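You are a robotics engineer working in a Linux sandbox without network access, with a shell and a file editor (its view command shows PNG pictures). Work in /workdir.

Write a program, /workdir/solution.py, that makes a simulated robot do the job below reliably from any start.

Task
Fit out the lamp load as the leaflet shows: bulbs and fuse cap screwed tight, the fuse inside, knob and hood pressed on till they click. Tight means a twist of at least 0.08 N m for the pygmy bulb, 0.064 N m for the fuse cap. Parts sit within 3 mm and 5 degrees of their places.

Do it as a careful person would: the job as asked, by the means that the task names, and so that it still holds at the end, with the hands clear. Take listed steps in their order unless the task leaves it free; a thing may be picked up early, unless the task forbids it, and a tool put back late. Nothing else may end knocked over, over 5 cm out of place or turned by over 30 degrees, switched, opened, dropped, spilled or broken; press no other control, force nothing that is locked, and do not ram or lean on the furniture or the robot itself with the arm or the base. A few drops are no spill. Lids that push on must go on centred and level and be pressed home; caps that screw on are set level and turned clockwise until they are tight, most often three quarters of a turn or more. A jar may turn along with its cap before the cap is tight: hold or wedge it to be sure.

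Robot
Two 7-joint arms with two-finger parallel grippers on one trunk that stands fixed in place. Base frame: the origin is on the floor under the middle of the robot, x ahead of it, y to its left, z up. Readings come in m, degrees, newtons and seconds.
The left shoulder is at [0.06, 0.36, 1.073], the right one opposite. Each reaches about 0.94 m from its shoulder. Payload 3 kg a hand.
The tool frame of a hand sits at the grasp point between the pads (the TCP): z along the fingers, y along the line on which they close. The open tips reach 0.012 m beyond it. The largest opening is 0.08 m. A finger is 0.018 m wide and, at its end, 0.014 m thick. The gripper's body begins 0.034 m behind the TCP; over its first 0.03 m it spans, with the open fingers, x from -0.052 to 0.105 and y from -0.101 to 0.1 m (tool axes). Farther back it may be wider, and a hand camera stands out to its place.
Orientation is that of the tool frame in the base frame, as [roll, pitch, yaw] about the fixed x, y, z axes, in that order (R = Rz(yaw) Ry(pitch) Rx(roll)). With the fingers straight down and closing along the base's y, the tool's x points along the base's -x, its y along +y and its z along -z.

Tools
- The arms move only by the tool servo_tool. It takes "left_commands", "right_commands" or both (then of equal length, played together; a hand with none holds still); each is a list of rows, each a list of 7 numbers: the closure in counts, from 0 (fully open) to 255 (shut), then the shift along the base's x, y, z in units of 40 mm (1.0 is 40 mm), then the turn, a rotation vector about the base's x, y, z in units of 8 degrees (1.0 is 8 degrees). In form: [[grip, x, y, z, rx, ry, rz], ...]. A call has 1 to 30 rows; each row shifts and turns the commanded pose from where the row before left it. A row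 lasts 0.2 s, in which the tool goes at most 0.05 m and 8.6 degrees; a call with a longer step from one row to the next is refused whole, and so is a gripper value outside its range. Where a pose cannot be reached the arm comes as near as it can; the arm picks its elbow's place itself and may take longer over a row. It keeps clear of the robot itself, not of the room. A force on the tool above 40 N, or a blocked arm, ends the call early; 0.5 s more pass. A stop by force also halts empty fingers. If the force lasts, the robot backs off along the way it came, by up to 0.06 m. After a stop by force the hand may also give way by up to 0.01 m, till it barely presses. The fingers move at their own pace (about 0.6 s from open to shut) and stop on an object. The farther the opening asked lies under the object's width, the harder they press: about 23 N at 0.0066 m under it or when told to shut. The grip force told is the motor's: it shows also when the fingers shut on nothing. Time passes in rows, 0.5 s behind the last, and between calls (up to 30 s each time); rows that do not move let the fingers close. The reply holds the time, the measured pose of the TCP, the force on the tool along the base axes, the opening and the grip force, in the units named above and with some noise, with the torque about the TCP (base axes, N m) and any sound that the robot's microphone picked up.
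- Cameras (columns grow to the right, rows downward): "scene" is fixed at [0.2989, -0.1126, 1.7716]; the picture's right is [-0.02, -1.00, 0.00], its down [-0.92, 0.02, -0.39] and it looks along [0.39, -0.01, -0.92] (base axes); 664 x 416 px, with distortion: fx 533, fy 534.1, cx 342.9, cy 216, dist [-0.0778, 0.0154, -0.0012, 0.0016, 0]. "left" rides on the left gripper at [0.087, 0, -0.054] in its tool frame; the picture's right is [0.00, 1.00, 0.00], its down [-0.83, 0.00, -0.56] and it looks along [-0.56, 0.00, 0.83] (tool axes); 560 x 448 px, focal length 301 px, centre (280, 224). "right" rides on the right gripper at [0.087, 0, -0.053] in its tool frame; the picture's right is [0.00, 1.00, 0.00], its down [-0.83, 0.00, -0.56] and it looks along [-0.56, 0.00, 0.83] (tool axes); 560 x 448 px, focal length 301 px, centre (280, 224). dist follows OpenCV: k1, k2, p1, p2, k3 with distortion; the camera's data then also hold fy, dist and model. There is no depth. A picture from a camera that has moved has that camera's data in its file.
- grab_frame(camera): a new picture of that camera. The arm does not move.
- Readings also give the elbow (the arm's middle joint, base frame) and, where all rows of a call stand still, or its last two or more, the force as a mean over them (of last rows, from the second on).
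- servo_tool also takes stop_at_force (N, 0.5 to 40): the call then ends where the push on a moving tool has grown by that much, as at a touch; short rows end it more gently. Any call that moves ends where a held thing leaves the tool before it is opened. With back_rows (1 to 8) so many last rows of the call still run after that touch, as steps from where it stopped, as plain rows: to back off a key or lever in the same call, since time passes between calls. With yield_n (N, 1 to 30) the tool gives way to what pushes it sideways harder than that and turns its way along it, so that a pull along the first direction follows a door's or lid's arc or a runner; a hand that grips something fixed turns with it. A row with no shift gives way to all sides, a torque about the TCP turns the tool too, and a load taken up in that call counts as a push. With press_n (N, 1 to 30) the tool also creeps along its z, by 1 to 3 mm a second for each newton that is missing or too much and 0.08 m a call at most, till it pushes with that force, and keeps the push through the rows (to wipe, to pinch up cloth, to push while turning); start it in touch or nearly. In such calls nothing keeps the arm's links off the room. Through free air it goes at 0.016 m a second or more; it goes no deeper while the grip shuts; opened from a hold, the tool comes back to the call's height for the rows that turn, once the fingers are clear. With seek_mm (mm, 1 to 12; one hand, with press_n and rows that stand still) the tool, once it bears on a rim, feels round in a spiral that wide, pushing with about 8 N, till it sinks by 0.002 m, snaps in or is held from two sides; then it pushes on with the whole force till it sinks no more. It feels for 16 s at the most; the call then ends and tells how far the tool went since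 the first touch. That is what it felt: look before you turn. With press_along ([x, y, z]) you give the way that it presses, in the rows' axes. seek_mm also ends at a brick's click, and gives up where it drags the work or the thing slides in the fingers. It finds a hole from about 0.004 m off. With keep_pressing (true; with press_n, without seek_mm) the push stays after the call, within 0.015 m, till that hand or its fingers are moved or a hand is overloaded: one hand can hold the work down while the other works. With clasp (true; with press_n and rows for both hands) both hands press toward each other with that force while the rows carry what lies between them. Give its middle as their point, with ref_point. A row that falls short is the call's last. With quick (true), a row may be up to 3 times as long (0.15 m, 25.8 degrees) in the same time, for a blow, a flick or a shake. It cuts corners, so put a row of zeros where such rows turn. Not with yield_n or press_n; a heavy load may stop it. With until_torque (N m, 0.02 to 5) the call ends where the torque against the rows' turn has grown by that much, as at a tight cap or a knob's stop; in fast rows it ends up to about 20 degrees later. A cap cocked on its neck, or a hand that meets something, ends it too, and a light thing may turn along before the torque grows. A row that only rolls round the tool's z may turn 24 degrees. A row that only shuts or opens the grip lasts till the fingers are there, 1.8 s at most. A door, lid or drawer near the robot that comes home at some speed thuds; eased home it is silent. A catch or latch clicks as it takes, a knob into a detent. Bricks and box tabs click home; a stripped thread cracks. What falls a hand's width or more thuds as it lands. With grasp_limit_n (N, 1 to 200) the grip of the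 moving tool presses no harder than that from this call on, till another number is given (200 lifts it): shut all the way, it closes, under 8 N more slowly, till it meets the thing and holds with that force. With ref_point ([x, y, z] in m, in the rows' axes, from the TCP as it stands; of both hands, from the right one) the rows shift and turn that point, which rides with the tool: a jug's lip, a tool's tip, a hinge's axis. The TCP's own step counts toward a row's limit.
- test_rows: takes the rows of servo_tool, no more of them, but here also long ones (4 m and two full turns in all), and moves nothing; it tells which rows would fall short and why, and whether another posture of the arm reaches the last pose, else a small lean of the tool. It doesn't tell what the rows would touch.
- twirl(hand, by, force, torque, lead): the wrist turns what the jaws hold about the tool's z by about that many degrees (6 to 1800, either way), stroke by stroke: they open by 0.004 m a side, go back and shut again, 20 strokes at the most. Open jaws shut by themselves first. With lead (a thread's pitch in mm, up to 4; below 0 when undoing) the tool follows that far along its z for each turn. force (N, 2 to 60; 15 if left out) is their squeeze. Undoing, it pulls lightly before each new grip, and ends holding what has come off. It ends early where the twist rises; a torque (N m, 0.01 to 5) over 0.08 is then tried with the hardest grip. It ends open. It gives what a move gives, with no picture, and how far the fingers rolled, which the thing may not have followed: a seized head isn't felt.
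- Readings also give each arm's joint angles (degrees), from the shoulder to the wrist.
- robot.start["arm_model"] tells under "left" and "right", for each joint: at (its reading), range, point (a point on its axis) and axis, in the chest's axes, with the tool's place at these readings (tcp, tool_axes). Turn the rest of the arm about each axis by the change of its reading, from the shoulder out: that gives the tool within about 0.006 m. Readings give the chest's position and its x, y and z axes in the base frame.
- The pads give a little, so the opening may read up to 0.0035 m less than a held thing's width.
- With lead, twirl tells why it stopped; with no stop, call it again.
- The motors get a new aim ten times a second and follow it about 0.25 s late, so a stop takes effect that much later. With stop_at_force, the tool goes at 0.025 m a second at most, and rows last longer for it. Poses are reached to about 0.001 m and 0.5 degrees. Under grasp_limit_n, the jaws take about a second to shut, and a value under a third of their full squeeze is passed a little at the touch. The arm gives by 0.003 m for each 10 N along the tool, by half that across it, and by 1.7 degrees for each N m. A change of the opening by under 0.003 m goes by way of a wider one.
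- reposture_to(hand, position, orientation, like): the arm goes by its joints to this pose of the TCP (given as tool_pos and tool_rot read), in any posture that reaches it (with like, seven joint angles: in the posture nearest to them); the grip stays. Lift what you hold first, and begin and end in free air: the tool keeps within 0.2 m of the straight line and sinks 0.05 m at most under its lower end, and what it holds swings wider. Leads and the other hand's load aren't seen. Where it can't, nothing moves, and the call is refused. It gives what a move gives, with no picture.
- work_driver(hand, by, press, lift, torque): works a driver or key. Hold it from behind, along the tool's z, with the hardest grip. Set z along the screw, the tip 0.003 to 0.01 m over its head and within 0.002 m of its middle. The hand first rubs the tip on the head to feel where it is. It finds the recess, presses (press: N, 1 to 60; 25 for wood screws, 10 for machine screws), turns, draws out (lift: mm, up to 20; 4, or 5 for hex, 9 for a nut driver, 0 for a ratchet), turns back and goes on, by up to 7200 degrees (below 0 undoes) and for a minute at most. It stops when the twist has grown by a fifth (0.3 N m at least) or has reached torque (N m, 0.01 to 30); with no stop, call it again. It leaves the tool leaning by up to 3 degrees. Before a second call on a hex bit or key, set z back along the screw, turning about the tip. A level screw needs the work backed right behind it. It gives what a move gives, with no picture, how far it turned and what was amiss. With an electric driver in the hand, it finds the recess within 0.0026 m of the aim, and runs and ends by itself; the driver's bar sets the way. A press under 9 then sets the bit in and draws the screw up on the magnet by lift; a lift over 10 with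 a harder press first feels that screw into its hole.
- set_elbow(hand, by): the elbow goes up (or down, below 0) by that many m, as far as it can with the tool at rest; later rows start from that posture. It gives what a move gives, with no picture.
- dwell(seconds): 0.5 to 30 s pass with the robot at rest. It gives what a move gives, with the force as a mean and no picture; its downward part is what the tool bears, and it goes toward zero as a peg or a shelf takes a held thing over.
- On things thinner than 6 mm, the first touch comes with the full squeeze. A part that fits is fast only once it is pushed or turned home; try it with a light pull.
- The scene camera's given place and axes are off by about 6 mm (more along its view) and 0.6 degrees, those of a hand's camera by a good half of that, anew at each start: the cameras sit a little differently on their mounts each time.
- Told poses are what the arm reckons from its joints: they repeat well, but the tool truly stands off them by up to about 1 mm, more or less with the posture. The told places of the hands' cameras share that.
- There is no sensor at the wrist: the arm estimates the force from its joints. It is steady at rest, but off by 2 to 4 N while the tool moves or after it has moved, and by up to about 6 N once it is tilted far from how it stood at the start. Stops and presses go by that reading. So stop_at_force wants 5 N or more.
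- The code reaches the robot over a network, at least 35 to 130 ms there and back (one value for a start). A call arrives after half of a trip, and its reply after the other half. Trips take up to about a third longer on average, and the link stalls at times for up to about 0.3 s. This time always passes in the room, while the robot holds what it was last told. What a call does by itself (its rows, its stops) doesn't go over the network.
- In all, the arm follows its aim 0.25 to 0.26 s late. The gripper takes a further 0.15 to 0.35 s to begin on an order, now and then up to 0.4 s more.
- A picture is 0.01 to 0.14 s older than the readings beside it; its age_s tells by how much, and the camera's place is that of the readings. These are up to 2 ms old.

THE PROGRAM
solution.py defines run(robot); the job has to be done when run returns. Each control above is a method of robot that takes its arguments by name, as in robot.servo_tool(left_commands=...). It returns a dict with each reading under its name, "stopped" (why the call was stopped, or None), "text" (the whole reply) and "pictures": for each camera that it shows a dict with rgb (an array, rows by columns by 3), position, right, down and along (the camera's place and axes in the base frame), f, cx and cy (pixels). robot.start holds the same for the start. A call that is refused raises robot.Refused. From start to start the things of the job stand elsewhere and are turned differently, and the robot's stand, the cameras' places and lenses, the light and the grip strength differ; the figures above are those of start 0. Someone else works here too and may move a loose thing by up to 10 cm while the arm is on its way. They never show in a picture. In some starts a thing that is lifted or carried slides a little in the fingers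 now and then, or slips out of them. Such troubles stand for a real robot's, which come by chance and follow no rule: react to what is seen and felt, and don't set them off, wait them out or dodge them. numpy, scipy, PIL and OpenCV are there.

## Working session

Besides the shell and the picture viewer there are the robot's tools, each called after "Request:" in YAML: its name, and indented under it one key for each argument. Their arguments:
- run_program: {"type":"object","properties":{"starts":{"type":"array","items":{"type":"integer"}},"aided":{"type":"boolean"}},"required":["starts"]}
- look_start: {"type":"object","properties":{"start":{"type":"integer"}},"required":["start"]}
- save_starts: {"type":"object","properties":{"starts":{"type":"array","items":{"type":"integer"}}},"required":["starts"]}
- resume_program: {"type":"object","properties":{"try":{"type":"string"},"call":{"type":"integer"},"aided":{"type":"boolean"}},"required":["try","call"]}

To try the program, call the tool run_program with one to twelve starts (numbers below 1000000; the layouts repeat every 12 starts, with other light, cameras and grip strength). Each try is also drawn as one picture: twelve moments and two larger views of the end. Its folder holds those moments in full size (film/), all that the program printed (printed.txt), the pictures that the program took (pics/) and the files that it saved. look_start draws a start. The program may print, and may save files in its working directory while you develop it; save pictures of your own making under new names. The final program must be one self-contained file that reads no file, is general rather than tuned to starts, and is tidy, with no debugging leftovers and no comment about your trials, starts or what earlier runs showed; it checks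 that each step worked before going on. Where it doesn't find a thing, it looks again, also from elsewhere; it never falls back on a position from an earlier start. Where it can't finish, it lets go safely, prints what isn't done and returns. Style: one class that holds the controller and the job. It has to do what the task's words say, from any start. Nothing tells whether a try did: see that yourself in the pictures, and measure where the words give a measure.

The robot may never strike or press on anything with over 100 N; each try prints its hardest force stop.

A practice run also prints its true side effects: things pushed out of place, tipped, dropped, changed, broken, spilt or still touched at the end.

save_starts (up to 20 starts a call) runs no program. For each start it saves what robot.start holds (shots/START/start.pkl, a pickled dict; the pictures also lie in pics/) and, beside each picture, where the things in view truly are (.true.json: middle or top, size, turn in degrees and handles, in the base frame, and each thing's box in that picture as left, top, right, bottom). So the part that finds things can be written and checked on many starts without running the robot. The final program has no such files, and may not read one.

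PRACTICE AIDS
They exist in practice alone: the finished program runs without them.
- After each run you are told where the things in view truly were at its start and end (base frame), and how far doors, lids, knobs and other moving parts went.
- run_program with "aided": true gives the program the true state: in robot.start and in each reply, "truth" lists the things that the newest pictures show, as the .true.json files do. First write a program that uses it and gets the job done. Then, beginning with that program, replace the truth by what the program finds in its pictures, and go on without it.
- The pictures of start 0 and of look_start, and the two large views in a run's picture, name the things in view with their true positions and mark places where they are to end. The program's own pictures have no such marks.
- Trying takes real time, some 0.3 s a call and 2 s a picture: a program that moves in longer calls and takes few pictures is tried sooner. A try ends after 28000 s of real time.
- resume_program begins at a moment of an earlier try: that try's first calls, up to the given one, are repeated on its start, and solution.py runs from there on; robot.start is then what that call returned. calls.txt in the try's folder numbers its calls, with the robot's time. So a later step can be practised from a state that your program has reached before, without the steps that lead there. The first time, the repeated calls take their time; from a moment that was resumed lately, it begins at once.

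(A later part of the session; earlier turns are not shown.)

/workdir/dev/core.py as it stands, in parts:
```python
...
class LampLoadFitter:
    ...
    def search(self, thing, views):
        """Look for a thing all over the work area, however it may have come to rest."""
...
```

```bash
cd /workdir/dev; cat > steps.py <<'E'
# condensed steps after each DROP
import sys, re
for run in sys.argv[1:]:
    print('==', run); L = open(f'/workdir/runs/{run}/log.txt').read().split('\n'); line = ''; last = ''
    for l in L:
        if l.startswith('DROP'):
            if line: print(line[:700])
            line = l + ':'; name = ' '.join(l.split()[1:-1])
        elif not line: continue
        elif l.startswith(' search ' + name + ' -'): line += ' [found %s %s]' % (''.join(re.findall(r'\) (h\S+ t\S+)', l)), ''.join(re.findall(r'err\(.*?\)|LOST', l)))
        elif l.startswith('>>') and name in l and 'survey' not in l: line += ' ' + l.split()[1] + re.search(r'#\d+', l).group(0)
        elif l.startswith('FAILED'): line += ' FAILED'
        elif re.search(r"servo\w+ \{'grasp_limit_n'", l) and ' servo1 ' in l: line += '(%s %s)' % (re.search(r'\) (\S+) F', l).group(1), re.search(r' (w\S+)', l).group(1))
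        elif 'left the tool' in l: line += ' LEFT'
        elif 'leant' in l: line += ' LEANT'
    print(line[:700])
E
python3 steps.py 029_start{33,34,36,38}
```

```text
== 029_start33
DROP bulb 7: [found h-161.2 t77.1 err(0.5 -0.3 0.5)] pick#35(-52/-162 w25.0) set_in#43 pick#56(20/-9 w25.2) set_in#65 pick#76(20/-11 w25.1)
DROP bulb 4: [found h178.0 t74.1 err(0.6 -1.5 -0.7)] pick#98(-34/-177 w25.2) set_in#106(10/-10 w5.5)
DROP fuse 76: [found h88.9 t91.4 err(88.8 -25.3 32.6)] fetch#146 FAILED pick#150(20/-21 w23.1)
DROP fuse cap 1: [found h-133.5 t89.5 err(0.7 -0.7 -0.4)] pick#173(-50/-134 w23.7) set_in#181(15/-32 w23.7)
DROP knob 2: [found h-165.6 t92.3 err(1.3 -0.1 0.5)] pick#220(-3/13 w23.8) set_in#228 put_down#228 [found h161.6 t89.8 err(1.7 -0.6 0.6)] pick#242(5/-19 w24.1) set_in#250 put_down#250 [found h160.7 t89.2 err(1.2 -0.5 0.7)] pick#264(4/-20 w23.8) set_in#274 put_down#274 [found h162.0 t89.8 err(1.0 -0.1 0.5)] pick#288(5/-18 w23.9) set_in#296 put_down#296 [found h161.5 t90.0 err(0.9 -0.9 0.7)] pick#311(-20/-20 w24.1) set_in#321 put_down#321 [found h162.7 t90.6 err(1.8 -0.7 0.7)] pick#335(-20/-18 w24.1) set_in#343 put_down#343 [found h161.9 t89.9 err(0.8 -0.8 0.5)] pick#357(-20/-20 w24.1) set_in#365 put_down#365 [found h161.7 t90.3 err(1.4 -0.5 0.6)] pick#379(-20/-19 w24.1) set_in#387 put_down#38
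== 029_start34
DROP bulb 10: [found h-139.0 t75.3 err(-0.6 -0.9 -1.4)] pick#35(-36/-139 w25.0) set_in#45 pick#63(20/-10 w25.0) set_in#72 pick#89(20/-19 w25.4)
DROP bulb 1: [found h-169.9 t62.9 err(-1.1 -0.2 0.6)] pick#111(-43/-165 w25.6) set_in#121 set_in#123 put_down#123 [found h-24.3 t78.5 err(0.8 -0.0 -0.5)] pick#137(-8/-23 w24.8) set_in#147 put_down#147 [found h152.9 t76.1 err(0.1 -0.2 -0.9)] pick#162(-51/154 w25.4) set_in#170(10/10 w5.6)
DROP fuse 65: [found h-91.0 t88.4 err(81.2 96.4 31.7)] fetch#207 FAILED pick#211(20/-22 w23.2)
DROP fuse cap 1: [found h53.4 t90.8 err(0.6 -0.5 -1.6)] fetch#234 FAILED(15/-20 w24.0)
DROP knob 2: [found h-152.8 t85.6 err(-0.1 0.2 -0.5)] pick#272(-40/-152 w23.8) set_in#282 check_seated#301(30/-1 w52.8)
== 029_start36
DROP bulb 9: [found h-158.2 t77.5 err(-0.5 -0.7 0.3)] pick#35(-38/-158 w25.1) set_in#44 pick#59(20/-10 w25.1) set_in#67 pick#81(20/-11 w25.1)
DROP bulb 1: [found h-155.7 t77.4 err(-0.4 -0.7 0.5)] pick#103(-37/-156 w25.1) set_in#111(10/-10 w5.9)
DROP fuse 62: [found  LOST] [found h-90.5 t89.7 err(85.2 -59.0 32.1)] fetch#160 FAILED pick#164(20/-21 w23.1)
DROP fuse cap 1: [found h-179.9 t90.3 err(0.1 -0.3 0.1)] pick#187(-50/-179 w23.4) set_in#195(15/-29 w23.8)
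DROP knob 2: [found h-142.7 t85.7 err(-0.1 -0.6 0.5)] pick#237(1/37 w23.8) set_in#245 put_down#245 [found h160.7 t89.5 err(0.9 -0.7 0.5)] pick#259(4/-19 w23.8) set_in#269 put_down#269 [found h162.1 t89.0 err(0.6 -0.5 0.6)] pick#283(4/-18 w23.8) set_in#292 put_down#292 [found h162.5 t89.6 err(1.1 -0.5 0.2)] pick#306(4/-18 w23.8) set_in#314 put_down#314 [found h161.1 t88.8 err(0.3 -0.2 0.5)] pick#328(4/-19 w23.8) set_in#336 put_down#336 [found h161.3 t88.9 err(1.1 -0.3 0.6)] pick#350(4/-18 w23.8) set_in#358 put_down#358 [found h162.2 t88.7 err(0.8 -0.1 0.6)] pick#372(4/-18 w23.8) set_in#380 put_down#380 [found h162.3 t89.9 err(1.2 -0.0 0.4)] pick#394(5/-18 w23.8) set_in#403 put_down#403 [found
== 029_start38
DROP bulb 0: [found h178.2 t75.7 err(0.3 -0.4 -0.7)] pick#35(-36/178 w25.3) set_in#43 pick#62(20/-11 w25.1) set_in#71 pick#88(20/-10 w25.1)
DROP bulb 7: [found h-135.6 t90.4 err(0.3 0.0 -0.2)] pick#110(-50/-136 w25.1) set_in#118(15/-10 w5.8)
DROP fuse 61: [found h90.1 t89.9 err(62.8 -34.2 32.4)] fetch#160 FAILED pick#164(20/-49 w23.4)
DROP fuse cap 0: [found h-172.5 t88.9 err(0.7 0.3 -1.7)] pick#188 [found h163.6 t89.1 err(0.4 -0.0 -1.2)] pick#200 pick#204 pick#209 pick#214 pick#219 pick#224 pick#229 pick#234 pick#239 pick#244 pick#249 pick#254 pick#259 pick#264 pick#269 pick#274 pick#279 pick#284 pick#289 pick#294 pick#299 FAILED(15/-29 w24.0)
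DROP knob 2: [found h-174.2 t89.4 err(0.4 0.7 -1.0)] pick#331(-44/-174 w23.7) set_in#339 check_seated#360(30/-4 w52.8)
```

```bash
cd /workdir; ls; ls dev dev/src; wc -l dev/src/*; cat dev/build.sh
```

```text
dev
pics
runs
shots
solution.py
start0
dev:
base.py
build.sh
cal.pkl
core.py
ed.py
ev.py
fit0.py
grid.py
h1.py
h_drop.py
h_elbow.py
h_far.py
h_lay.py
h_mix.py
h_noscrew.py
h_reach.py
inhand.py
last.sh
lg.sh
mont.py
off.py
old
smoke.py
src
steps.py
t1.py
t10.py
t11.py
t12.py
t13.py
t14.py
t2.py
t3.py
t4.py
t5.py
t6.py
t7.py
t8.py
t9.py

dev/src:
a_geom.py
b_vision.py
c_job.py
d_job.py
z_debug.py
  211 dev/src/a_geom.py
  191 dev/src/b_vision.py
  378 dev/src/c_job.py
  383 dev/src/d_job.py
   74 dev/src/z_debug.py
 1237 total
#!/bin/bash
# build.sh [clean | hookfile]
cd /workdir/dev/src
cat a_geom.py b_vision.py c_job.py d_job.py > ../core.py
python3 - "$1" <<'P'
import sys, textwrap
core = open('../core.py').read(); arg = sys.argv[1]
if arg != 'clean':
    hook = textwrap.indent(open('/workdir/dev/' + arg).read(), '    ').strip() if arg else 'pass'
    core += open('z_debug.py').read().replace('HOOK', hook)
compile(core, 'solution.py', 'exec')
open('/workdir/solution.py', 'w').write(core)
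P
```

```bash
cd /workdir/dev; cat src/a_geom.py
```

```text
"""Fit out the lamp load: three bulbs, the fuse, its cap, the knob and the hood.

The left arm does the job with its hand camera; the right one only fetches what lies beyond it.
Every thing is modelled as a few convex pieces, which serve to find it in pictures, to tell what
hides it, and to keep the hand clear.
Poses are 4 x 4 matrices in metres; shapes are written in millimetres.
"""
from itertools import product
from operator import itemgetter
from types import SimpleNamespace as Record

import cv2
import numpy as np
from numpy.linalg import inv, norm
from scipy.ndimage import maximum_filter1d
from scipy.optimize import least_squares
from scipy.spatial import ConvexHull, cKDTree
from scipy.spatial.transform import Rotation

MM = 1e-3
DEG = np.pi / 180


# ---------------------------------------------------------------- poses

def frame(position=(0, 0, 0), rotation=np.eye(3)):
    pose = np.eye(4)
    pose[:3, :3], pose[:3, 3] = rotation, position
    return pose


def shift(x=0.0, y=0.0, z=0.0):
    return frame((x, y, z))


def rotation_by(vector):
    return cv2.Rodrigues(np.array(vector, float))[0]


def turn(x=0.0, y=0.0, z=0.0):
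    return frame(rotation=rotation_by(np.array([x, y, z]) * DEG))


def nudge(pose, step):
    """The pose shifted by step[:3] and turned about its own origin by step[3:]."""
    return frame(pose[:3, 3] + step[:3], rotation_by(step[3:]) @ pose[:3, :3])


def step_between(start, end):
    vector = Rotation.from_matrix(end[:3, :3] @ start[:3, :3].T).as_rotvec()
    return np.r_[end[:3, 3] - start[:3, 3], vector]


def apply(pose, points):
    return np.asarray(points) @ pose[:3, :3].T + pose[:3, 3]


def hand_down(yaw, lean):
    """Fingers down and closing along y, leant forward by lean, then turned by yaw."""
    return turn(z=yaw) @ turn(y=180 - lean)


def heading(pose):
    return np.arctan2(-pose[0, 1], pose[1, 1]) / DEG


def tilt(pose):
    return np.arccos(np.clip(pose[2, 2], -1, 1)) / DEG


def at_height(pose, height):
    return shift(z=height - pose[2, 3]) @ pose


def resting(pose, stance):
    """A stance, which is a height and a tilt about y, at the place and heading of a pose."""
    return shift(*pose[:2, 3]) @ turn(z=heading(pose)) @ stance


def unrolled(pose):
    """The same pose of a round thing, with its y axis level."""
    return frame(pose[:3, 3]) @ turn(z=np.arctan2(pose[1, 2], pose[0, 2]) / DEG) @ turn(y=tilt(pose))


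def is_near(pose, other, distance, degrees):
    step = step_between(pose, other)
    return norm(step[:3]) < distance and norm(step[3:]) < degrees * DEG


def tool_pose(reply, side):
    return frame(reply[f'{side}_tool_pos'], Rotation.from_euler('xyz', reply[f'{side}_tool_rot'], degrees=True).as_matrix())


def wrist_heading(tool):
    """The tool's heading, counted within the span that the last joint can turn."""
    return (heading(tool) - 110) % 360 - 250


def path_between(start, end, pace):
    """Poses from start to end, at most pace apart, that swing the wrist the way it can go."""
    first, last = wrist_heading(start), wrist_heading(end)
    lean = step_between(turn(z=-first) @ frame(rotation=start[:3, :3]), turn(z=-last) @ frame(rotation=end[:3, :3]))
    way = end[:3, 3] - start[:3, 3]
    count = int(max(norm(way) / pace, np.hypot(last - first, norm(lean) / DEG) / 8.4)) + 1
    return [frame(start[:3, 3] + share * way) @ turn(z=first + share * (last - first))
            @ nudge(turn(z=-first) @ frame(rotation=start[:3, :3]), share * lean)
            for share in np.arange(1, count + 1) / count]


def grid(*spans, step):
    """All points, step apart, within the given (low, high) spans."""
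    axes = [np.linspace(low, high, int((high - low) / step) // 2 * 2 + 1) if high - low >= 2 * step
            else [(low + high) / 2] for low, high in spans]
    return np.stack(np.meshgrid(*axes), -1).reshape(-1, len(spans))


# ---------------------------------------------------------------- shapes

def lathe(*profile, x=0.0, y=0.0):
    """Points of a round body from (radius, height) pairs."""
    angle = np.arange(32) * np.pi / 16
    return np.vstack([np.c_[x + r * np.cos(angle), y + r * np.sin(angle), np.full(32, z)]
                      for r, z in profile])


def block(xs, ys, zs):
    return np.array([(x, y, z) for x in xs for y in ys for z in zs], float)


def skin(points, triangles, spacing):
    """Evenly spread points on a surface of triangles."""
    found = []
    for a, b, c in points[triangles]:
        n = int(max(norm(b - a), norm(c - a), norm(c - b)) / spacing) + 1
        i, j = np.nonzero(np.add.outer(np.arange(n + 1), np.arange(n + 1)) <= n)
        found.append(a + (np.outer(i, b - a) + np.outer(j, c - a)) / n)
    found = np.vstack(found)
    return found[np.unique(np.round(found / spacing), axis=0, return_index=True)[1]]


def shape(solids, marks=(), spacing=3.0):
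    """A thing's model: convex solids, and flat marks whose outlines show on it."""
    solids = [np.asarray(points) * MM for points in solids]
    hulls = [ConvexHull(points) for points in solids]
    corners = np.vstack(solids)
    return Record(
        outlines=solids + [np.asarray(points) * MM for points in marks],
        planes=[np.unique(hull.equations.round(6), axis=0) for hull in hulls],
        bounds=[(points.min(0), points.max(0)) for points in solids],
        skin=np.vstack([skin(p, h.simplices, spacing * MM) for p, h in zip(solids, hulls)]),
        corners=corners, middle=(corners.min(0) + corners.max(0)) / 2, size=np.ptp(corners, axis=0))


SOCKETS = [(22, -44), (22, 44), (22, 0)]
HOLDER = (-29, 58)
SHAFT = (-29, -58)
RACK_HOLES = [-70.5, -23.5, 23.5, 70.5]

CASE = shape(
    [block((-51.6, 51.6), (-94, 94), (2.6, 37)),
     np.vstack([block((-1, 45), (-70.5, 70.5), (37, 40.6)), block((1.7, 42.3), (-67.8, 67.8), (44,))]),
     lathe((7.8, 38.7), (7.8, 55.9), x=HOLDER[0], y=HOLDER[1]),
     lathe((10.9, 37), (10.9, 38.7), x=HOLDER[0], y=HOLDER[1]),
     lathe((2.9, 41), (2.9, 54.2), (2.3, 55.2), x=SHAFT[0], y=SHAFT[1]),
     lathe((5.25, 37), (5.25, 41), x=SHAFT[0], y=SHAFT[1])]
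    + [lathe((13.5, 44), (13.5, 65), x=x, y=y) for x, y in SOCKETS],
    [lathe((13.5, 65), x=x, y=y) for x, y in SOCKETS], spacing=4)
RACK = shape([block((-95, 95), (-20, 20), (0, 16))], [block((-95, 95), (-20, 20), (16,))], spacing=4)
BULB = shape([lathe((7, 18.8), (13, 31.5), (13, 45.7), (11, 50), (7.3, 52.5), (2, 53.9)),
              lathe((2.9, 0), (6.6, 4.1), (6.6, 18.8))])
FUSE = shape([lathe((3.05, 0), (3.05, 31.4))], [lathe((3.05, 6)), lathe((3.05, 25.7))], spacing=2)
CAP = shape([lathe((11.6, 0), (11.6, 26.7))], [lathe((11.6, 26.7)), lathe((11.6, 0)), lathe((8.3, 0))])
KNOB = shape([lathe((12.1, 0), (12.1, 17.5))], [lathe((9.1, 18))])
HOOD = shape([block((-74, 74), (-26.5, 26.5), (0, 80))], spacing=4)
LEAFLET = shape([np.vstack([block((0, 3), (-420, 0), (0,)), block((140, 143), (-420, 0), (265,))]),
                 block((0, 193), (-420, 0), (0, 1.5))], spacing=8)

FINGER = shape([block((-9, 9), (0, 14), (-5, 12)),
                np.vstack([block((-9, 9), (8, 14.5), (-5,)), block((-11, 11), (19, 27), (-22,))]),
                np.vstack([block((-11, 11), (19, 27), (-22,)), block((-11, 11), (12, 30), (-35,))])])
PAD_EDGES = np.array([[(-9, 41.5, -4.5), (-9, 46.8, -4.5)], [(-9, 40, -3), (-9, 40, 1)],
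                      [(-7, 48.3, -4.5), (4, 48.3, -4.5)], [(7, 50.3, -2.5), (7, 50.3, 8.8)],
                      [(7, 41.5, 11.8), (7, 48.3, 11.8)]]) * MM
OPEN_PADS = Record(outlines=[*PAD_EDGES, *PAD_EDGES * (1, -1, 1)], planes=[], bounds=[])
PALM = shape([block((-22, 22), (-101, 101), (-105, -34)),
              block((-52, -22), (-18, 18), (-83, -45)),
              block((74, 113), (-19, 19), (-86, -47)),
              block((22, 90), (-10, 10), (-105, -70)),
              lathe((48, -105), (48, -150)),
              lathe((75, -150), (75, -270))], spacing=20)


def hand_bodies(tool, opening):
    """The gripper's (shape, pose) bodies."""
    return [(FINGER, tool @ shift(y=opening / 2)), (FINGER, tool @ turn(z=180) @ shift(y=opening / 2)),
            (PALM, tool)]


def gap(bodies, points, floor, enough):
    """The room between (shape, pose) bodies and some points or the floor, up to enough."""
    for model, pose in bodies:
        corners = apply(pose, model.corners)
        enough = min(enough, corners[:, 2].min() - floor)
        local = points[points[:, 2] > corners[:, 2].min() - enough]
        local = apply(inv(pose), local[((local > corners.min(0) - enough) & (local < corners.max(0) + enough)).all(1)])
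        for planes, (low, high) in zip(model.planes, model.bounds):
            if enough <= 0:
                return 0.0
            near = local[((local > low - enough) & (local < high + enough)).all(1)]
            enough = (near @ planes[:, :3].T + planes[:, 3]).max(1).min(initial=enough)
    return max(enough, 0.0)
```

```bash
cd /workdir/dev; cat src/b_vision.py
```

```text
# ---------------------------------------------------------------- pictures

def project(view, camera, points):
    seen = (points - camera[:3, 3]) @ camera[:3, :3]
    return view.centre + view.focal * seen[..., :2] / np.maximum(seen[..., 2:], 0.003)


def within(view, pixels, border):
    return ((pixels >= border) & (pixels < np.array(view.image.shape[1::-1]) - border)).all(-1)


def hidden(eye, points, model, pose, owners=-1):
    """Which points a thing hides from the eye; no solid hides the points that it owns."""
    start, points = apply(inv(pose), eye), apply(inv(pose), points)
    ends = points - (points - start) / norm(points - start, axis=1, keepdims=True) * 2.5 * MM
    blocked = np.zeros(len(points), bool)
    for index, (planes, (low, high)) in enumerate(zip(model.planes, model.bounds)):
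        near = ((np.minimum(start, ends) < high + MM) & (np.maximum(start, ends) > low - MM)).all(1)
        near &= ~blocked & (owners != index)
        if near.any():
            a = planes[:, :3] @ start + planes[:, 3] - 0.5 * MM
            b = ends[near] @ planes[:, :3].T + planes[:, 3] - 0.5 * MM
            crossing = a / np.where(a == b, 1e-12, a - b)
            enter = np.where((a > 0) & (b <= 0), crossing, 0).max(1)
            leave = np.where((a <= 0) & (b > 0), crossing, 1).min(1)
            blocked[near] = (enter < leave) & ~((a > 0) & (b > 0)).any(1)
    return blocked


def trace(view, camera, model, pose, others=(), spacing=3.0):
    """Visible points on a thing's outlines, in its own frame, with their normals in the picture."""
    points, normals, owners = [], [], []
    for index, piece in enumerate(model.outlines):
        pixels = project(view, camera, apply(pose, piece))
        depth = np.maximum(apply(inv(camera) @ pose, piece)[:, 2], 0.003)
        a = cv2.convexHull(pixels.astype(np.float32), returnPoints=False).ravel()
        b = np.roll(a, -1)
        side = pixels[b] - pixels[a]
        length = norm(side, axis=1) + 1e-9
        run = np.r_[0, np.cumsum(length)]
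        gap = max(spacing, run[-1] / 200)
        along = np.arange(gap / 2, run[-1], gap)
        k = np.searchsorted(run, along) - 1
        share = (along - run[k]) / length[k]
        share = share * depth[a[k]] / (share * depth[a[k]] + (1 - share) * depth[b[k]])
        points.append(piece[a[k]] + share[:, None] * (piece[b[k]] - piece[a[k]]))
        normals.append(np.c_[side[k, 1], -side[k, 0]] / length[k, None])
        owners.append(np.full(len(k), index))
    points, normals, owners = np.vstack(points), np.vstack(normals), np.concatenate(owners)
    placed = apply(pose, points)
    keep = within(view, project(view, camera, placed), 6)
    keep[keep] = ~hidden(camera[:3, 3], placed[keep], model, pose, owners[keep])
    for other in others:
        keep[keep] = ~hidden(camera[:3, 3], placed[keep], *other)
    return points[keep], normals[keep]


def nearest_edges(image, pixels, normals, reach):
    """For each pixel, how far along its normal the most likely edge lies, and its strength."""
    steps = np.arange(-reach - 1.5, reach + 1.51, 0.25)
    tangents = normals[:, ::-1] * (-1, 1)
    profile = 0
    for aside in (-1, 0, 1):
        spots = (pixels + aside * tangents)[:, None] + steps[:, None] * normals[:, None]
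        profile = profile + cv2.remap(image, spots.astype(np.float32), None, cv2.INTER_CUBIC) / 3
    slope, steps = norm(profile[:, 6:] - profile[:, :-6], axis=2), steps[3:-3]
    left, mid, right = slope[:, :-2], slope[:, 1:-1], slope[:, 2:]
    merit = np.sqrt(mid) * np.exp(-0.5 * (steps[1:-1] / reach) ** 2) * ((mid >= left) & (mid > right))
    best = (np.arange(len(pixels)), merit.argmax(1))
    bend = np.minimum(left[best] - 2 * mid[best] + right[best], -1e-9)
    offsets = steps[1:-1][best[1]] + 0.125 * (left[best] - right[best]) / bend
    return offsets, mid[best] * (merit[best] > 0)


def read_picture(picture):
    """A picture with its camera, and maps that tell for eight directions how clear its edges are."""
    axes = np.array([picture['right'], picture['down'], picture['along']]).T
    image = cv2.GaussianBlur(picture['rgb'].astype(np.float32), (0, 0), 0.6)
    dx, dy = (cv2.Sobel(image, -1, *order) * 0.1875 for order in ((1, 0), (0, 1)))
    slopes = [norm(dx * np.cos(a) + dy * np.sin(a), axis=2) for a in np.arange(8, dtype=np.float32) * (np.pi / 8)]
    grain = float(np.median(slopes[0]))
    edges = [np.clip((slopes[k] - slopes[k - 4] - grain) / (slopes[k] + 5), 0, 1) for k in range(8)]
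    return Record(image=image, grain=grain, edges=np.array([cv2.dilate(e, np.ones((3, 3))) for e in edges]),
                  camera=frame(picture['position'], Rotation.from_matrix(axes).as_matrix()),
                  focal=picture['f'], centre=np.array([picture['cx'], picture['cy']]) - 0.5)


def tints(view, grey):
    """Masks of the colours that tell the things apart; grey is the colour of the worktop."""
    red, green, blue = np.log((view.image + 4) / (grey + 4)).transpose(2, 0, 1)
    around = cv2.medianBlur(view.image[..., 1].astype(np.uint8), 41).astype(np.float32)
    lighter = np.log((view.image[..., 1] + 4) / (around + 4))
    plain = (red - blue < 0.4) & (blue - red < 0.2)
    return dict(blue=blue - red > 0.35,
                red=(red - green > 0.7) & (red - green > 2.5 * (green - blue)),
                brown=(red - blue > 0.3) & (red - green < 1.6 * (green - blue)),
                pale=plain & (lighter > 0.12))


def leeway(pose, millimetres, degrees, pivot=None):
    """How far a pose may be off: spreads along and about the pivot frame's axes, as steps of the pose."""
    pivot = frame(pose[:3, 3]) if pivot is None else pivot
    axes, arm = pivot[:3, :3], pose[:3, 3] - pivot[:3, 3]
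    steps = np.block([[axes, np.cross(axes.T, arm).T], [np.zeros((3, 3)), axes]])
    return steps * np.r_[np.multiply(millimetres, MM), np.multiply(degrees, DEG)]


def fit(model, start, freedom, views, others, mount, reaches, mount_freedom=np.zeros(6)):
    """Fit a model's outlines to the edges of some views; if the camera's mount is free, the open pads too.

    Gives the pose, the mount, the share of the visible outline that lies on edges, and its length.
    """
    def unpack(x):
        return nudge(start, freedom @ x[:6]), mount @ nudge(np.eye(4), mount_freedom * x[6:])

    def misses(x):
        pose, mounted = unpack(x)
        return np.concatenate([
            ((project(view, view.camera @ mounted, apply(pose if moves else view.tool, points)) - found) * normals).sum(1)
            for view, moves, points, normals, found in matches])

    x = np.zeros(12)
    free = np.flatnonzero(np.r_[norm(freedom, axis=0), mount_freedom])
    for reach in reaches:
        pose, mounted = unpack(x)
        matches, clear, scale = [], [], []
        for view, moves in product(views, (True, False) if mount_freedom.any() else (True,)):
            camera = view.camera @ mounted
            body = (model, pose, view.fingers + others) if moves else (OPEN_PADS, view.tool)
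            points, normals = trace(view, camera, *body)
            if len(points):
                placed = apply(body[1], points)
                pixels = project(view, camera, placed)
                offsets, strength = nearest_edges(view.image, pixels, normals, reach)
                matches.append((view, moves, points, normals, pixels + offsets[:, None] * normals))
                clear.append(np.clip((strength - 2 * view.grain - 1) / 6, 0, 1))
                scale.append(0.3 + 0.15 * MM * view.focal / norm(placed - camera[:3, 3], axis=1))
        if not matches:
            return Record(pose=start, mount=mount, support=0.0, seen=0)
        clear, scale = np.concatenate(clear), np.concatenate(scale)
        miss = misses(x)
        slopes = np.array([(misses(x + 0.01 * np.eye(12)[k]) - miss) / 0.01 for k in free]).T
        step = np.zeros(len(free))
        for width in (reach / 2, reach / 3, reach / 4, reach / 6, reach / 6):
            weight = clear / (2 * scale) ** 2 / (1 + ((miss + slopes @ step) / np.maximum(scale, width)) ** 2)
            step = -np.linalg.solve((slopes.T * weight) @ slopes + np.eye(len(free)),
                                    (slopes.T * weight) @ miss + x[free])
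        x[free] += step
    pose, mounted = unpack(x)
    return Record(pose=pose, mount=mounted, seen=len(clear),
                  support=float(np.mean(clear * (np.abs(misses(x)) < 2 * scale))))


def scan(model, stances, spots, views, others, mount):
    """Try a model in each stance at each spot; gives the poses that match the edges best, best first."""
    results = []
    cells = np.floor((spots - spots.min(0, initial=9)) / (0.05, 0.05, 0.03))
    for cell, stance in product(np.unique(cells, axis=0), stances):
        local = spots[(cells == cell).all(1)]
        scores, count = np.zeros(len(local)), 0
        for view in views:
            camera = view.camera @ mount
            points, normals = trace(view, camera, model, frame(local.mean(0)) @ stance, view.fingers + others, 4)
            some = slice(None, None, len(points) // 60 + 1)
            ways = np.round(np.arctan2(normals[some, 1], normals[some, 0]) * 8 / np.pi).astype(int) % 8
            pixels = project(view, camera, local[:, None] + apply(stance, points[some]))
            u, v = np.clip(np.round(pixels), 0, np.array(view.image.shape[1::-1]) - 1).astype(int).T
            scores += view.edges[ways[:, None], v, u].sum(0)
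            count += len(ways)
        results.append((scores.max() / (count + 4 * len(views)), frame(local[scores.argmax()]) @ stance))
    return [pose for _, pose in sorted(results, key=lambda result: -result[0])]


def fit_to_blob(model, contour, view, camera):
    """The upright poses in which a model's silhouette best matches a blob's hull."""
    angle = np.arange(24) * np.pi / 12
    ways = np.array([np.cos(angle), np.sin(angle)])

    def placed(x):
        return frame(x[:3]) @ turn(z=x[3] / DEG)

    def misses(x):
        return (project(view, camera, apply(placed(x), model)) @ ways).max(0) - (contour @ ways).max(0)

    ray = camera[:3, :3] @ np.r_[(contour.mean(0) - view.centre) / view.focal, 1]
    middle = camera[:3, 3] + ray * view.focal * norm(np.ptp(model, axis=0)) / norm(np.ptp(contour, axis=0))
    best = min((least_squares(misses, np.r_[middle, yaw * DEG], x_scale=(1, 1, 1, 10)) for yaw in (0, 45, 90, 135)),
               key=lambda result: result.cost)
    return [placed(best.x), placed(best.x) @ turn(z=180)]
```

```bash
cd /workdir/dev; cat src/c_job.py
```

```text
# ---------------------------------------------------------------- the job

def kind(name, model, tint, width, holds, squeeze, clear, mouth, rest, home, pitch=0.0, twist=None):
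    """A kind of part, from millimetres.

    holds are the heights at which it may be gripped. The other heights are those of its foot over
    the worktop: clear of all beneath, at the mouth of its seat, set in, and screwed or pressed home.
    """
    return dict(name=name, model=model, tint=tint, squeeze=squeeze, holds=np.multiply(holds, MM), width=width * MM,
                clear=clear * MM, mouth=mouth * MM, rest=rest * MM, home=home * MM, pitch=pitch * MM, twist=twist)


BULB_KIND = kind('bulb', BULB, 'pale', 25.4, (44, 41), 15, clear=65, mouth=65, rest=56, home=49, pitch=2.82, twist=0.11)
FUSE_KIND = kind('fuse', FUSE, 'pale', 6, (31,), 12, clear=55.9, mouth=55.9, rest=45, home=39)
CAP_KIND = kind('fuse cap', CAP, 'red', 23.5, (24, 21), 15, clear=71, mouth=55.9, rest=50.5, home=47.5, pitch=1.5, twist=0.09)
KNOB_KIND = kind('knob', KNOB, 'pale', 24, (17.5, 19), 200, clear=55.2, mouth=55.2, rest=41, home=41)
HOOD_KIND = kind('hood', HOOD, 'brown', 53, (70,), 200, clear=103, mouth=44, rest=37, home=37)

BY_COST = itemgetter(0)
OPEN = 0.08
REACH = 0.707
SWINGS = dict(left=(-198, 108), right=(-60, 30))  # a wider swing would turn the right elbow out to the wall
ROOMY = 6 * MM
WORK_AREA = ((-0.19, 0.19), (-0.28, 0.24))
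SPARE_AREA = ((-0.125, -0.085), (-0.16, 0.16))
VIEWPOINTS = [((-0.045, -0.01, 0.02), 0.42, 0, -5), ((-0.02, 0.06, 0.035), 0.28, 35, 0),
              ((0, 0, 0.035), 0.21, -20, 22), ((0, 0, 0.035), 0.22, -90, 10), ((-0.03, -0.09, 0.035), 0.32, -50, 0)]
OTHER_VIEWPOINTS = [((0.07, 0.12, 0.02), 0.3, -10, 18), ((0.05, 0.1, 0.02), 0.3, -100, 0), ((-0.08, 0.13, 0.02), 0.28, 30, -5),
                    ((-0.1, -0.05, 0.02), 0.28, 0, -15), ((0.02, -0.13, 0.02), 0.33, -40, 15)]
STANDING = (3, 3, 0.4), (0.15, 0.15, 2)
IN_HOLE = (1, 1, 0.4), (0.15, 0.15, 2)
TUMBLED = (3, 3, 3), (8, 8, 8)
TUMBLES = [turn(z=yaw) @ turn(y=lean) for lean in (0, 12, 60, 75, 90, 105, 120, 180)
           for yaw in np.linspace(0, 360, int(36 * np.sin(lean * DEG)) or 1, endpoint=False)]


class LampLoadFitter:
    """Drives the arms through the leaflet's steps and keeps track of where everything is."""

    def __init__(self, robot):
        self.robot = robot
        self.reply = start = robot.start
        self.arms = {side: Record(side=side, mount=np.eye(4),
                                  eye=inv(tool_pose(start, side)) @ read_picture(start['pictures'][side]).camera,
                                  shoulder=np.add(start['chest position'], start['arm_model'][side]['point'][0]))
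                     for side in ('left', 'right')}
        self.arm = self.aim = None
        self.opening = OPEN
        self.clicked = False
        self.mishaps = []
        self.origin = None
        self.floor = -np.inf
        self.grey = None

        def thing(**facts):
            return Record(parent=None, local=None, stance=None, done=False, **facts)

        self.hand = thing(name='hand')
        self.case = thing(name='case', model=CASE, tint='blue')
        self.rack = thing(name='rack', model=RACK, tint='brown')
        self.leaflet = thing(name='leaflet', model=LEAFLET, tint=None)
        self.bulbs = [thing(seat=socket, **BULB_KIND) for socket in SOCKETS]
        self.fuse = thing(seat=HOLDER, **FUSE_KIND)
        self.cap = thing(seat=HOLDER, **CAP_KIND)
        self.knob = thing(seat=SHAFT, **KNOB_KIND)
        self.hood = thing(seat=SOCKETS[2], **HOOD_KIND)
        self.parts = [*self.bulbs, self.fuse, self.cap, self.knob, self.hood]
        self.things = [self.case, self.rack, self.hood, self.leaflet, *self.parts[:-1]]

    # ------------------------------------------------------------ where things are

    def pose_of(self, thing):
        return thing.local if thing.parent is None else self.pose_of(thing.parent) @ thing.local

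    def put(self, thing, pose, parent=None):
        thing.parent = parent
        thing.local = pose if parent is None else inv(self.pose_of(parent)) @ pose

    def forget(self, thing):
        thing.parent = thing.local = None

    def seat_of(self, part, height):
        return self.case.local @ shift(part.seat[0] * MM, part.seat[1] * MM, height) @ turn(z=-90)

    def is_located(self, thing):
        return thing.local is not None and (thing.parent is None or self.is_located(thing.parent))

    def located(self, *but):
        return [thing for thing in self.things if self.is_located(thing) and not any(thing is b for b in but)]

    def screens(self, thing):
        """The bodies that can hide a thing from the camera."""
        return [(other.model, self.pose_of(other)) for other in self.located(thing, self.hood, self.leaflet)]

    def obstacles(self, *but):
        return np.vstack([np.zeros((0, 3))] + [apply(self.pose_of(thing), thing.model.skin)
                                               for thing in self.located(*but) if thing.parent is not self.hand])

    def load(self):
        return [part for part in self.parts if part.parent is self.hand]

    # ------------------------------------------------------------ moving

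    def use(self, side):
        self.arm = self.arms[side]
        self.aim = self.measured()

    def measured(self):
        return tool_pose(self.reply, self.arm.side)

    def reading(self, name):
        return self.reply[f'{self.arm.side}_{name}']

    def row(self, step=np.zeros(6)):
        return [round(255 * (1 - self.opening / OPEN)), *step[:3] / 0.04, *step[3:] / DEG / 8]

    def rows_to(self, goal, pace):
        rows = []
        for pose in path_between(self.aim, goal, pace):
            step = step_between(self.aim, pose)
            step[:3] = step[:3].round(4)  # the arm takes its shifts in tenths of a millimetre
            rows.append(self.row(step))
            self.aim = nudge(self.aim, step)
        return rows

    def play(self, rows, **options):
        """Play rows on the working arm; False if something stopped them."""
        for start in range(0, len(rows), 30):
            self.reply = self.robot.servo_tool(**{f'{self.arm.side}_commands': rows[start:start + 30]}, **options)
            self.clicked |= any(line.startswith('heard') and ('snap' in line or 'click' in line)
                                for line in self.reply['text'].splitlines())
            self.hand.local = self.measured()
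            if self.reply['stopped']:
                self.aim = self.measured()
                return False
        return True

    def move(self, goal, pace=0.01, **options):
        return self.play(self.rows_to(goal, pace) + [self.row()], **options)

    def settle(self, goal):
        """Go to a pose close by and take out most of what the arm lacks of it."""
        self.move(goal, 0.004)
        for _ in range(2):
            miss = step_between(self.measured(), goal)
            if norm(miss[:2]) < 0.5 * MM and abs(miss[2]) < MM and norm(miss[3:]) < 0.7 * DEG:
                break
            self.aim = nudge(self.aim, -0.5 * miss)
            self.move(goal, 0.004)

    def lower(self, goal, pace, force):
        """Go on to the goal until something resists twice; gives how far above the goal the hand ends."""
        for _ in range(2):
            if self.play(self.rows_to(goal, pace), stop_at_force=force) or self.push() > 0.6 * force:
                break
        return self.measured()[2, 3] - goal[2, 3]

    def push(self):
        return self.reading('contact_force')[2]

    def set_fingers(self, opening, **options):
        self.opening = opening
        self.play([self.row()], **options)

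    def rise(self, height=0.045):
        self.move(shift(z=height) @ self.aim, 0.012)

    def raised_clear(self, tool, width, points):
        """The pose, raised till the hand and its load are clear of the points."""
        while gap(hand_bodies(tool, width) + [(part.model, tool @ part.local) for part in self.load()],
                  points, self.floor, 0.012) < 0.011:
            tool = shift(z=0.004) @ tool
        return tool

    def clear_way(self, goal, width):
        """Poses from here to over the goal, which rise no sooner and no higher than they must."""
        points, stride = self.obstacles(), 1 if self.load() else 2
        way = [self.aim, *path_between(self.aim, goal, 0.02)]
        heights = maximum_filter1d([self.raised_clear(tool, width, points)[2, 3] for tool in way], 2 * stride + 1)
        heights = np.minimum(np.maximum.accumulate(heights), np.maximum.accumulate(heights[::-1])[::-1])
        return [at_height(way[k], heights[k]) for k in (*range(0, len(way) - 1, stride), -1)]

    def travel(self, goal, opening=None):
        """Go to a pose in free air; False if it wasn't reached."""
        start, *way = self.clear_way(goal, max(self.reading('grip_width'), opening or 0))
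        rows = self.rows_to(start, 0.015) + [self.row()]
        self.opening = self.opening if opening is None else opening
        for pose in way:
            rows += self.rows_to(pose, 0.03 if self.load() else 0.048)
        rows += [self.row()] + self.rows_to(goal, 0.015) + [self.row()] * 2
        reached = self.play(rows) and is_near(self.measured(), goal, 3 * MM, 2)
        if not reached:
            self.aim = self.measured()
        return reached

    def park(self):
        self.travel(frame(self.arm.shoulder + (0.38, 0, 0.01)) @ hand_down(0, 0), OPEN)

    # ------------------------------------------------------------ looking

    def look(self):
        view = read_picture(self.robot.grab_frame(camera=self.arm.side)['pictures'][self.arm.side])
        view.tool = self.hand.local = view.camera @ inv(self.arm.eye)
        view.fingers = hand_bodies(view.tool, self.reading('grip_width'))[:2]
        return view

    def look_at(self, target, distance, yaw, lean):
        tool = hand_down(yaw, lean)
        tool[:3, 3] = target - apply(tool @ self.arm.eye, (0, 0, distance))
        for _ in range(2):
            if self.travel(self.raised_clear(tool, OPEN, self.obstacles()), None if self.load() else OPEN):
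                break
        return self.look()

    def look_round(self, viewpoints):
        return [self.look_at(self.origin + offset, *rest) for offset, *rest in viewpoints]

    def sight_case(self, target):
        """Look for the blue case round a target; gives the view and the case's pose, if it is there."""
        view = self.look_at(target, 0.42, 0, -5)
        blue = tints(view, np.median(view.image.reshape(-1, 3), axis=0))['blue']
        blobs = cv2.findContours(blue.astype(np.uint8), cv2.RETR_EXTERNAL, cv2.CHAIN_APPROX_NONE)[0]
        fits = [fit(CASE, pose, leeway(pose, (10, 10, 20), (1, 1, 4)), [view], [], self.arm.mount, (6, 4, 3, 2))
                for blob in sorted(blobs, key=cv2.contourArea)[-3:] if cv2.contourArea(blob) > 1000
                for pose in fit_to_blob(CASE.outlines[0], blob[:, 0].astype(float), view, view.camera)]
        best = max(fits, key=lambda result: result.support * (result.seen > 100), default=None)
        return view, resting(best.pose, shift(z=best.pose[2, 3])) if best and best.support > 0.6 else None

    def fit_mount(self, views, millimetres, degrees):
        """Fit the camera's mount to the open pads and to the case, whose pose is known that well."""
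        freedom = leeway(self.case.local, [millimetres] * 3, (0.1, 0.1, degrees))
        return fit(CASE, self.case.local, freedom, views, self.screens(self.case), self.arm.mount,
                   (20, 14, 10, 7, 5, 3, 2, 2), np.repeat([4 * MM, 0.6 * DEG], 3))

    def find_case(self):
        """Find the case, then measure it and the camera's mount from several sides; gives the views."""
        for ahead, aside in ((0.7, -0.3), (0.72, -0.25), (0.65, -0.35), (0.65, -0.1), (0.6, -0.5), (0.55, -0.3)):
            view, pose = self.sight_case(self.arm.shoulder + (ahead, aside, -0.3))
            if pose is None:
                continue
            self.case.local, self.origin, self.floor = pose, pose[:3, 3], pose[2, 3]
            views = [view] + self.look_round(VIEWPOINTS[1:])
            best = self.fit_mount(views, 10, 3)
            if best.support > 0.75:
                break
        else:
            raise RuntimeError('the case was not found')
        self.case.local, self.arm.mount = best.pose, best.mount
        self.origin, self.floor = best.pose[:3, 3], best.pose[2, 3]
        self.case.stance = shift(z=self.floor)
        pixels = project(view, view.camera, self.origin + grid(*WORK_AREA, (0, 0), step=0.01))
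        self.grey = np.median(view.image[tuple(pixels[within(view, pixels, 1)].astype(int).T[::-1])], axis=0)
        return views

    def refine(self, thing, pose, views, spreads=STANDING):
        """Fit a thing that rests somewhere, starting within some millimetres and degrees of its pose."""
        freedom = leeway(pose, *spreads, frame(apply(pose, thing.model.middle)))
        result = fit(thing.model, pose, freedom, views, self.screens(thing), self.arm.mount, (4, 4, 3, 2, 2))
        result.support *= result.seen / (result.seen + 3)
        return result

    def track(self, thing, views):
        """Follow a thing that should be about where it was; False if it isn't seen there."""
        if not self.is_located(thing):
            return False
        pose = resting(self.pose_of(thing), thing.stance)
        step = 2 * min(norm(view.camera[:3, 3] - pose[:3, 3]) / view.focal for view in views)
        spots = pose[:3, 3] + grid((-4 * MM, 4 * MM), (-4 * MM, 4 * MM), (0, 0), step=min(step, 2 * MM))
        guess = scan(thing.model, [frame(rotation=pose[:3, :3])], spots, views, self.screens(thing), self.arm.mount)[0]
        best, other = self.refine(thing, pose, views), self.refine(thing, guess, views)
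        best = other if other.support > best.support + 0.03 else best
        if best.support > 0.45:
            self.put(thing, best.pose, thing.parent)
        return best.support > 0.45

    def tinted(self, thing, spots, views, slack):
        """For each view and spot: 1 if the thing's colour shows there, -1 if not, 0 if out of the picture."""
        votes = np.zeros((len(views), len(spots)))
        for vote, view in zip(votes, views):
            mask = cv2.dilate(tints(view, self.grey)[thing.tint].astype(np.uint8), np.ones((slack, slack)))
            pixels = project(view, view.camera @ self.arm.mount, spots)
            seen = within(view, pixels, 1)
            vote[seen] = 2.0 * mask[tuple(pixels[seen].astype(int).T[::-1])] - 1
        return votes

    def strays(self, part, views):
        """Clumps of spots, clear of all known things, that show a part's colour from all sides."""
        spots = self.origin + grid(*WORK_AREA, (0.003, 0.09), step=2.5 * MM)
        votes = self.tinted(part, spots, views, 3)
        keep = (votes > 0).sum(0) > 1
        if self.is_located(self.leaflet):
            keep &= apply(inv(self.leaflet.local), spots)[:, 1] > 0.01
        keep[keep] = cKDTree(self.obstacles()).query(spots[keep])[0] > 0.3 * part.width
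        spots, votes = spots[keep], votes[:, keep]
        for (vote, view), body in product(zip(votes, views), self.screens(part)):
            vote[hidden(view.camera[:3, 3], spots, *body)] = 0
        weights = np.maximum((votes > 0).sum(0) - 2 * (votes < 0).sum(0) - 1, 0)
        for _ in range(6):
            spots, weights = spots[weights > 0], weights[weights > 0]
            if len(spots):
                cells = np.unique(np.round(spots / 0.012), axis=0, return_inverse=True)[1].ravel()
                near = norm(spots - spots[cells == np.bincount(cells, weights ** 2).argmax()].mean(0), axis=1) < 0.02
                yield spots[near]
                weights[near] = 0

    def likely_places(self, thing, views):
        """Where to try a thing, the likeliest first, each with the trust that a match there earns."""
        def place(trust, spots, stances, parent=None, spreads=STANDING):
            return Record(trust=trust, spots=np.array(spots), stances=stances, parent=parent, spreads=spreads)

        if thing is self.leaflet:
            spots = self.origin + grid((-0.2, 0.15), (-0.3, -0.18), (0, 0), step=3 * MM)
            yield place(0.15, spots, [turn(z=yaw) for yaw in range(-9, 10, 3)])
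            return
        if thing.name not in ('bulb', 'fuse'):
            spots = self.origin + grid(*WORK_AREA, (0, 0), step=2.5 * MM)
            votes = self.tinted(thing, spots + (0, 0, thing.model.middle[2]), views, 13)
            stances = [turn(z=yaw) for yaw in range(0, dict(case=360, rack=180, hood=180).get(thing.name, 1), 4)]
            stances += [shift(z=thing.model.size[2]) @ turn(y=180)] * (thing is self.cap or thing is self.knob)
            yield place(0.04, spots[(votes > 0).sum(0) > 1.5 * (votes < 0).sum(0)], stances)
        elif self.is_located(self.rack):
            for hole in sorted(apply(self.rack.local, [(hole * MM, 0, 4 * MM) for hole in RACK_HOLES]), key=norm):
                if all(norm(self.pose_of(other)[:3, 3] - hole) > 0.01 for other in self.located()):
                    yield place(0.13, [hole], [np.eye(4)], self.rack, IN_HOLE)
        if thing is self.case or thing is self.rack:
            return
        seats = [self.seat_of(thing, height) for height in np.arange(thing.home, thing.rest + 3 * MM, MM)]
        yield place(0.02, [seat[:3, 3] for seat in seats], [frame(rotation=seats[0][:3, :3])],
                    None if thing is self.knob or thing is self.hood else self.case)
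        for spots in self.strays(thing, views) if thing is not self.hood else []:
            yield place(-0.03, spots, [stance @ frame(-thing.model.middle) for stance in TUMBLES], spreads=TUMBLED)

    def search(self, thing, views):
        """Look for a thing all over the work area, however it may have come to rest."""
        self.forget(thing)
        score, found = 0.6, None
        for place in self.likely_places(thing, views):
            tries = scan(thing.model, place.stances, place.spots, views, self.screens(thing), self.arm.mount)[:6]
            best = max((self.refine(thing, pose, views, place.spreads) for pose in tries),
                       key=lambda result: result.support * np.sqrt(result.seen), default=None)
            if best and best.support + place.trust > score:
                score, found = best.support + place.trust, (best.pose, place.parent)
            if score > 0.76:
                break
        if found:
            pose, parent = found
            askew = tilt(pose) > 3
            thing.stance = shift(z=pose[2, 3]) @ turn(y=tilt(pose) * askew)
            self.put(thing, unrolled(pose) if askew else pose, parent)

    def is_loose(self, thing):
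        return not (thing.done or thing is self.leaflet or thing.parent and self.is_located(thing))

    def locate(self, views):
        """Follow each loose thing in the views, and search for those that aren't where they were."""
        for group in ([self.case], [self.rack], self.things[2:]):
            for thing in group:
                if self.is_loose(thing) and not self.track(thing, views):
                    self.forget(thing)
            for thing in group:
                if not thing.done and not self.is_located(thing):
                    self.search(thing, views)
            if not self.is_located(self.case):
                return

    def survey(self, part):
        """Bring the places of the loose things up to date; look from all sides if one is missing."""
        views = self.look_round(VIEWPOINTS[:1])
        if all(self.track(thing, views) for thing in self.things if self.is_loose(thing)):
            return
        self.locate(views + self.look_round(VIEWPOINTS[1:]))
        for thing in (self.case, part):
            if not self.is_located(thing):
                self.locate(self.look_round(OTHER_VIEWPOINTS))
            if not self.is_located(thing):
                raise RuntimeError(f'the {thing.name} was not found')
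```

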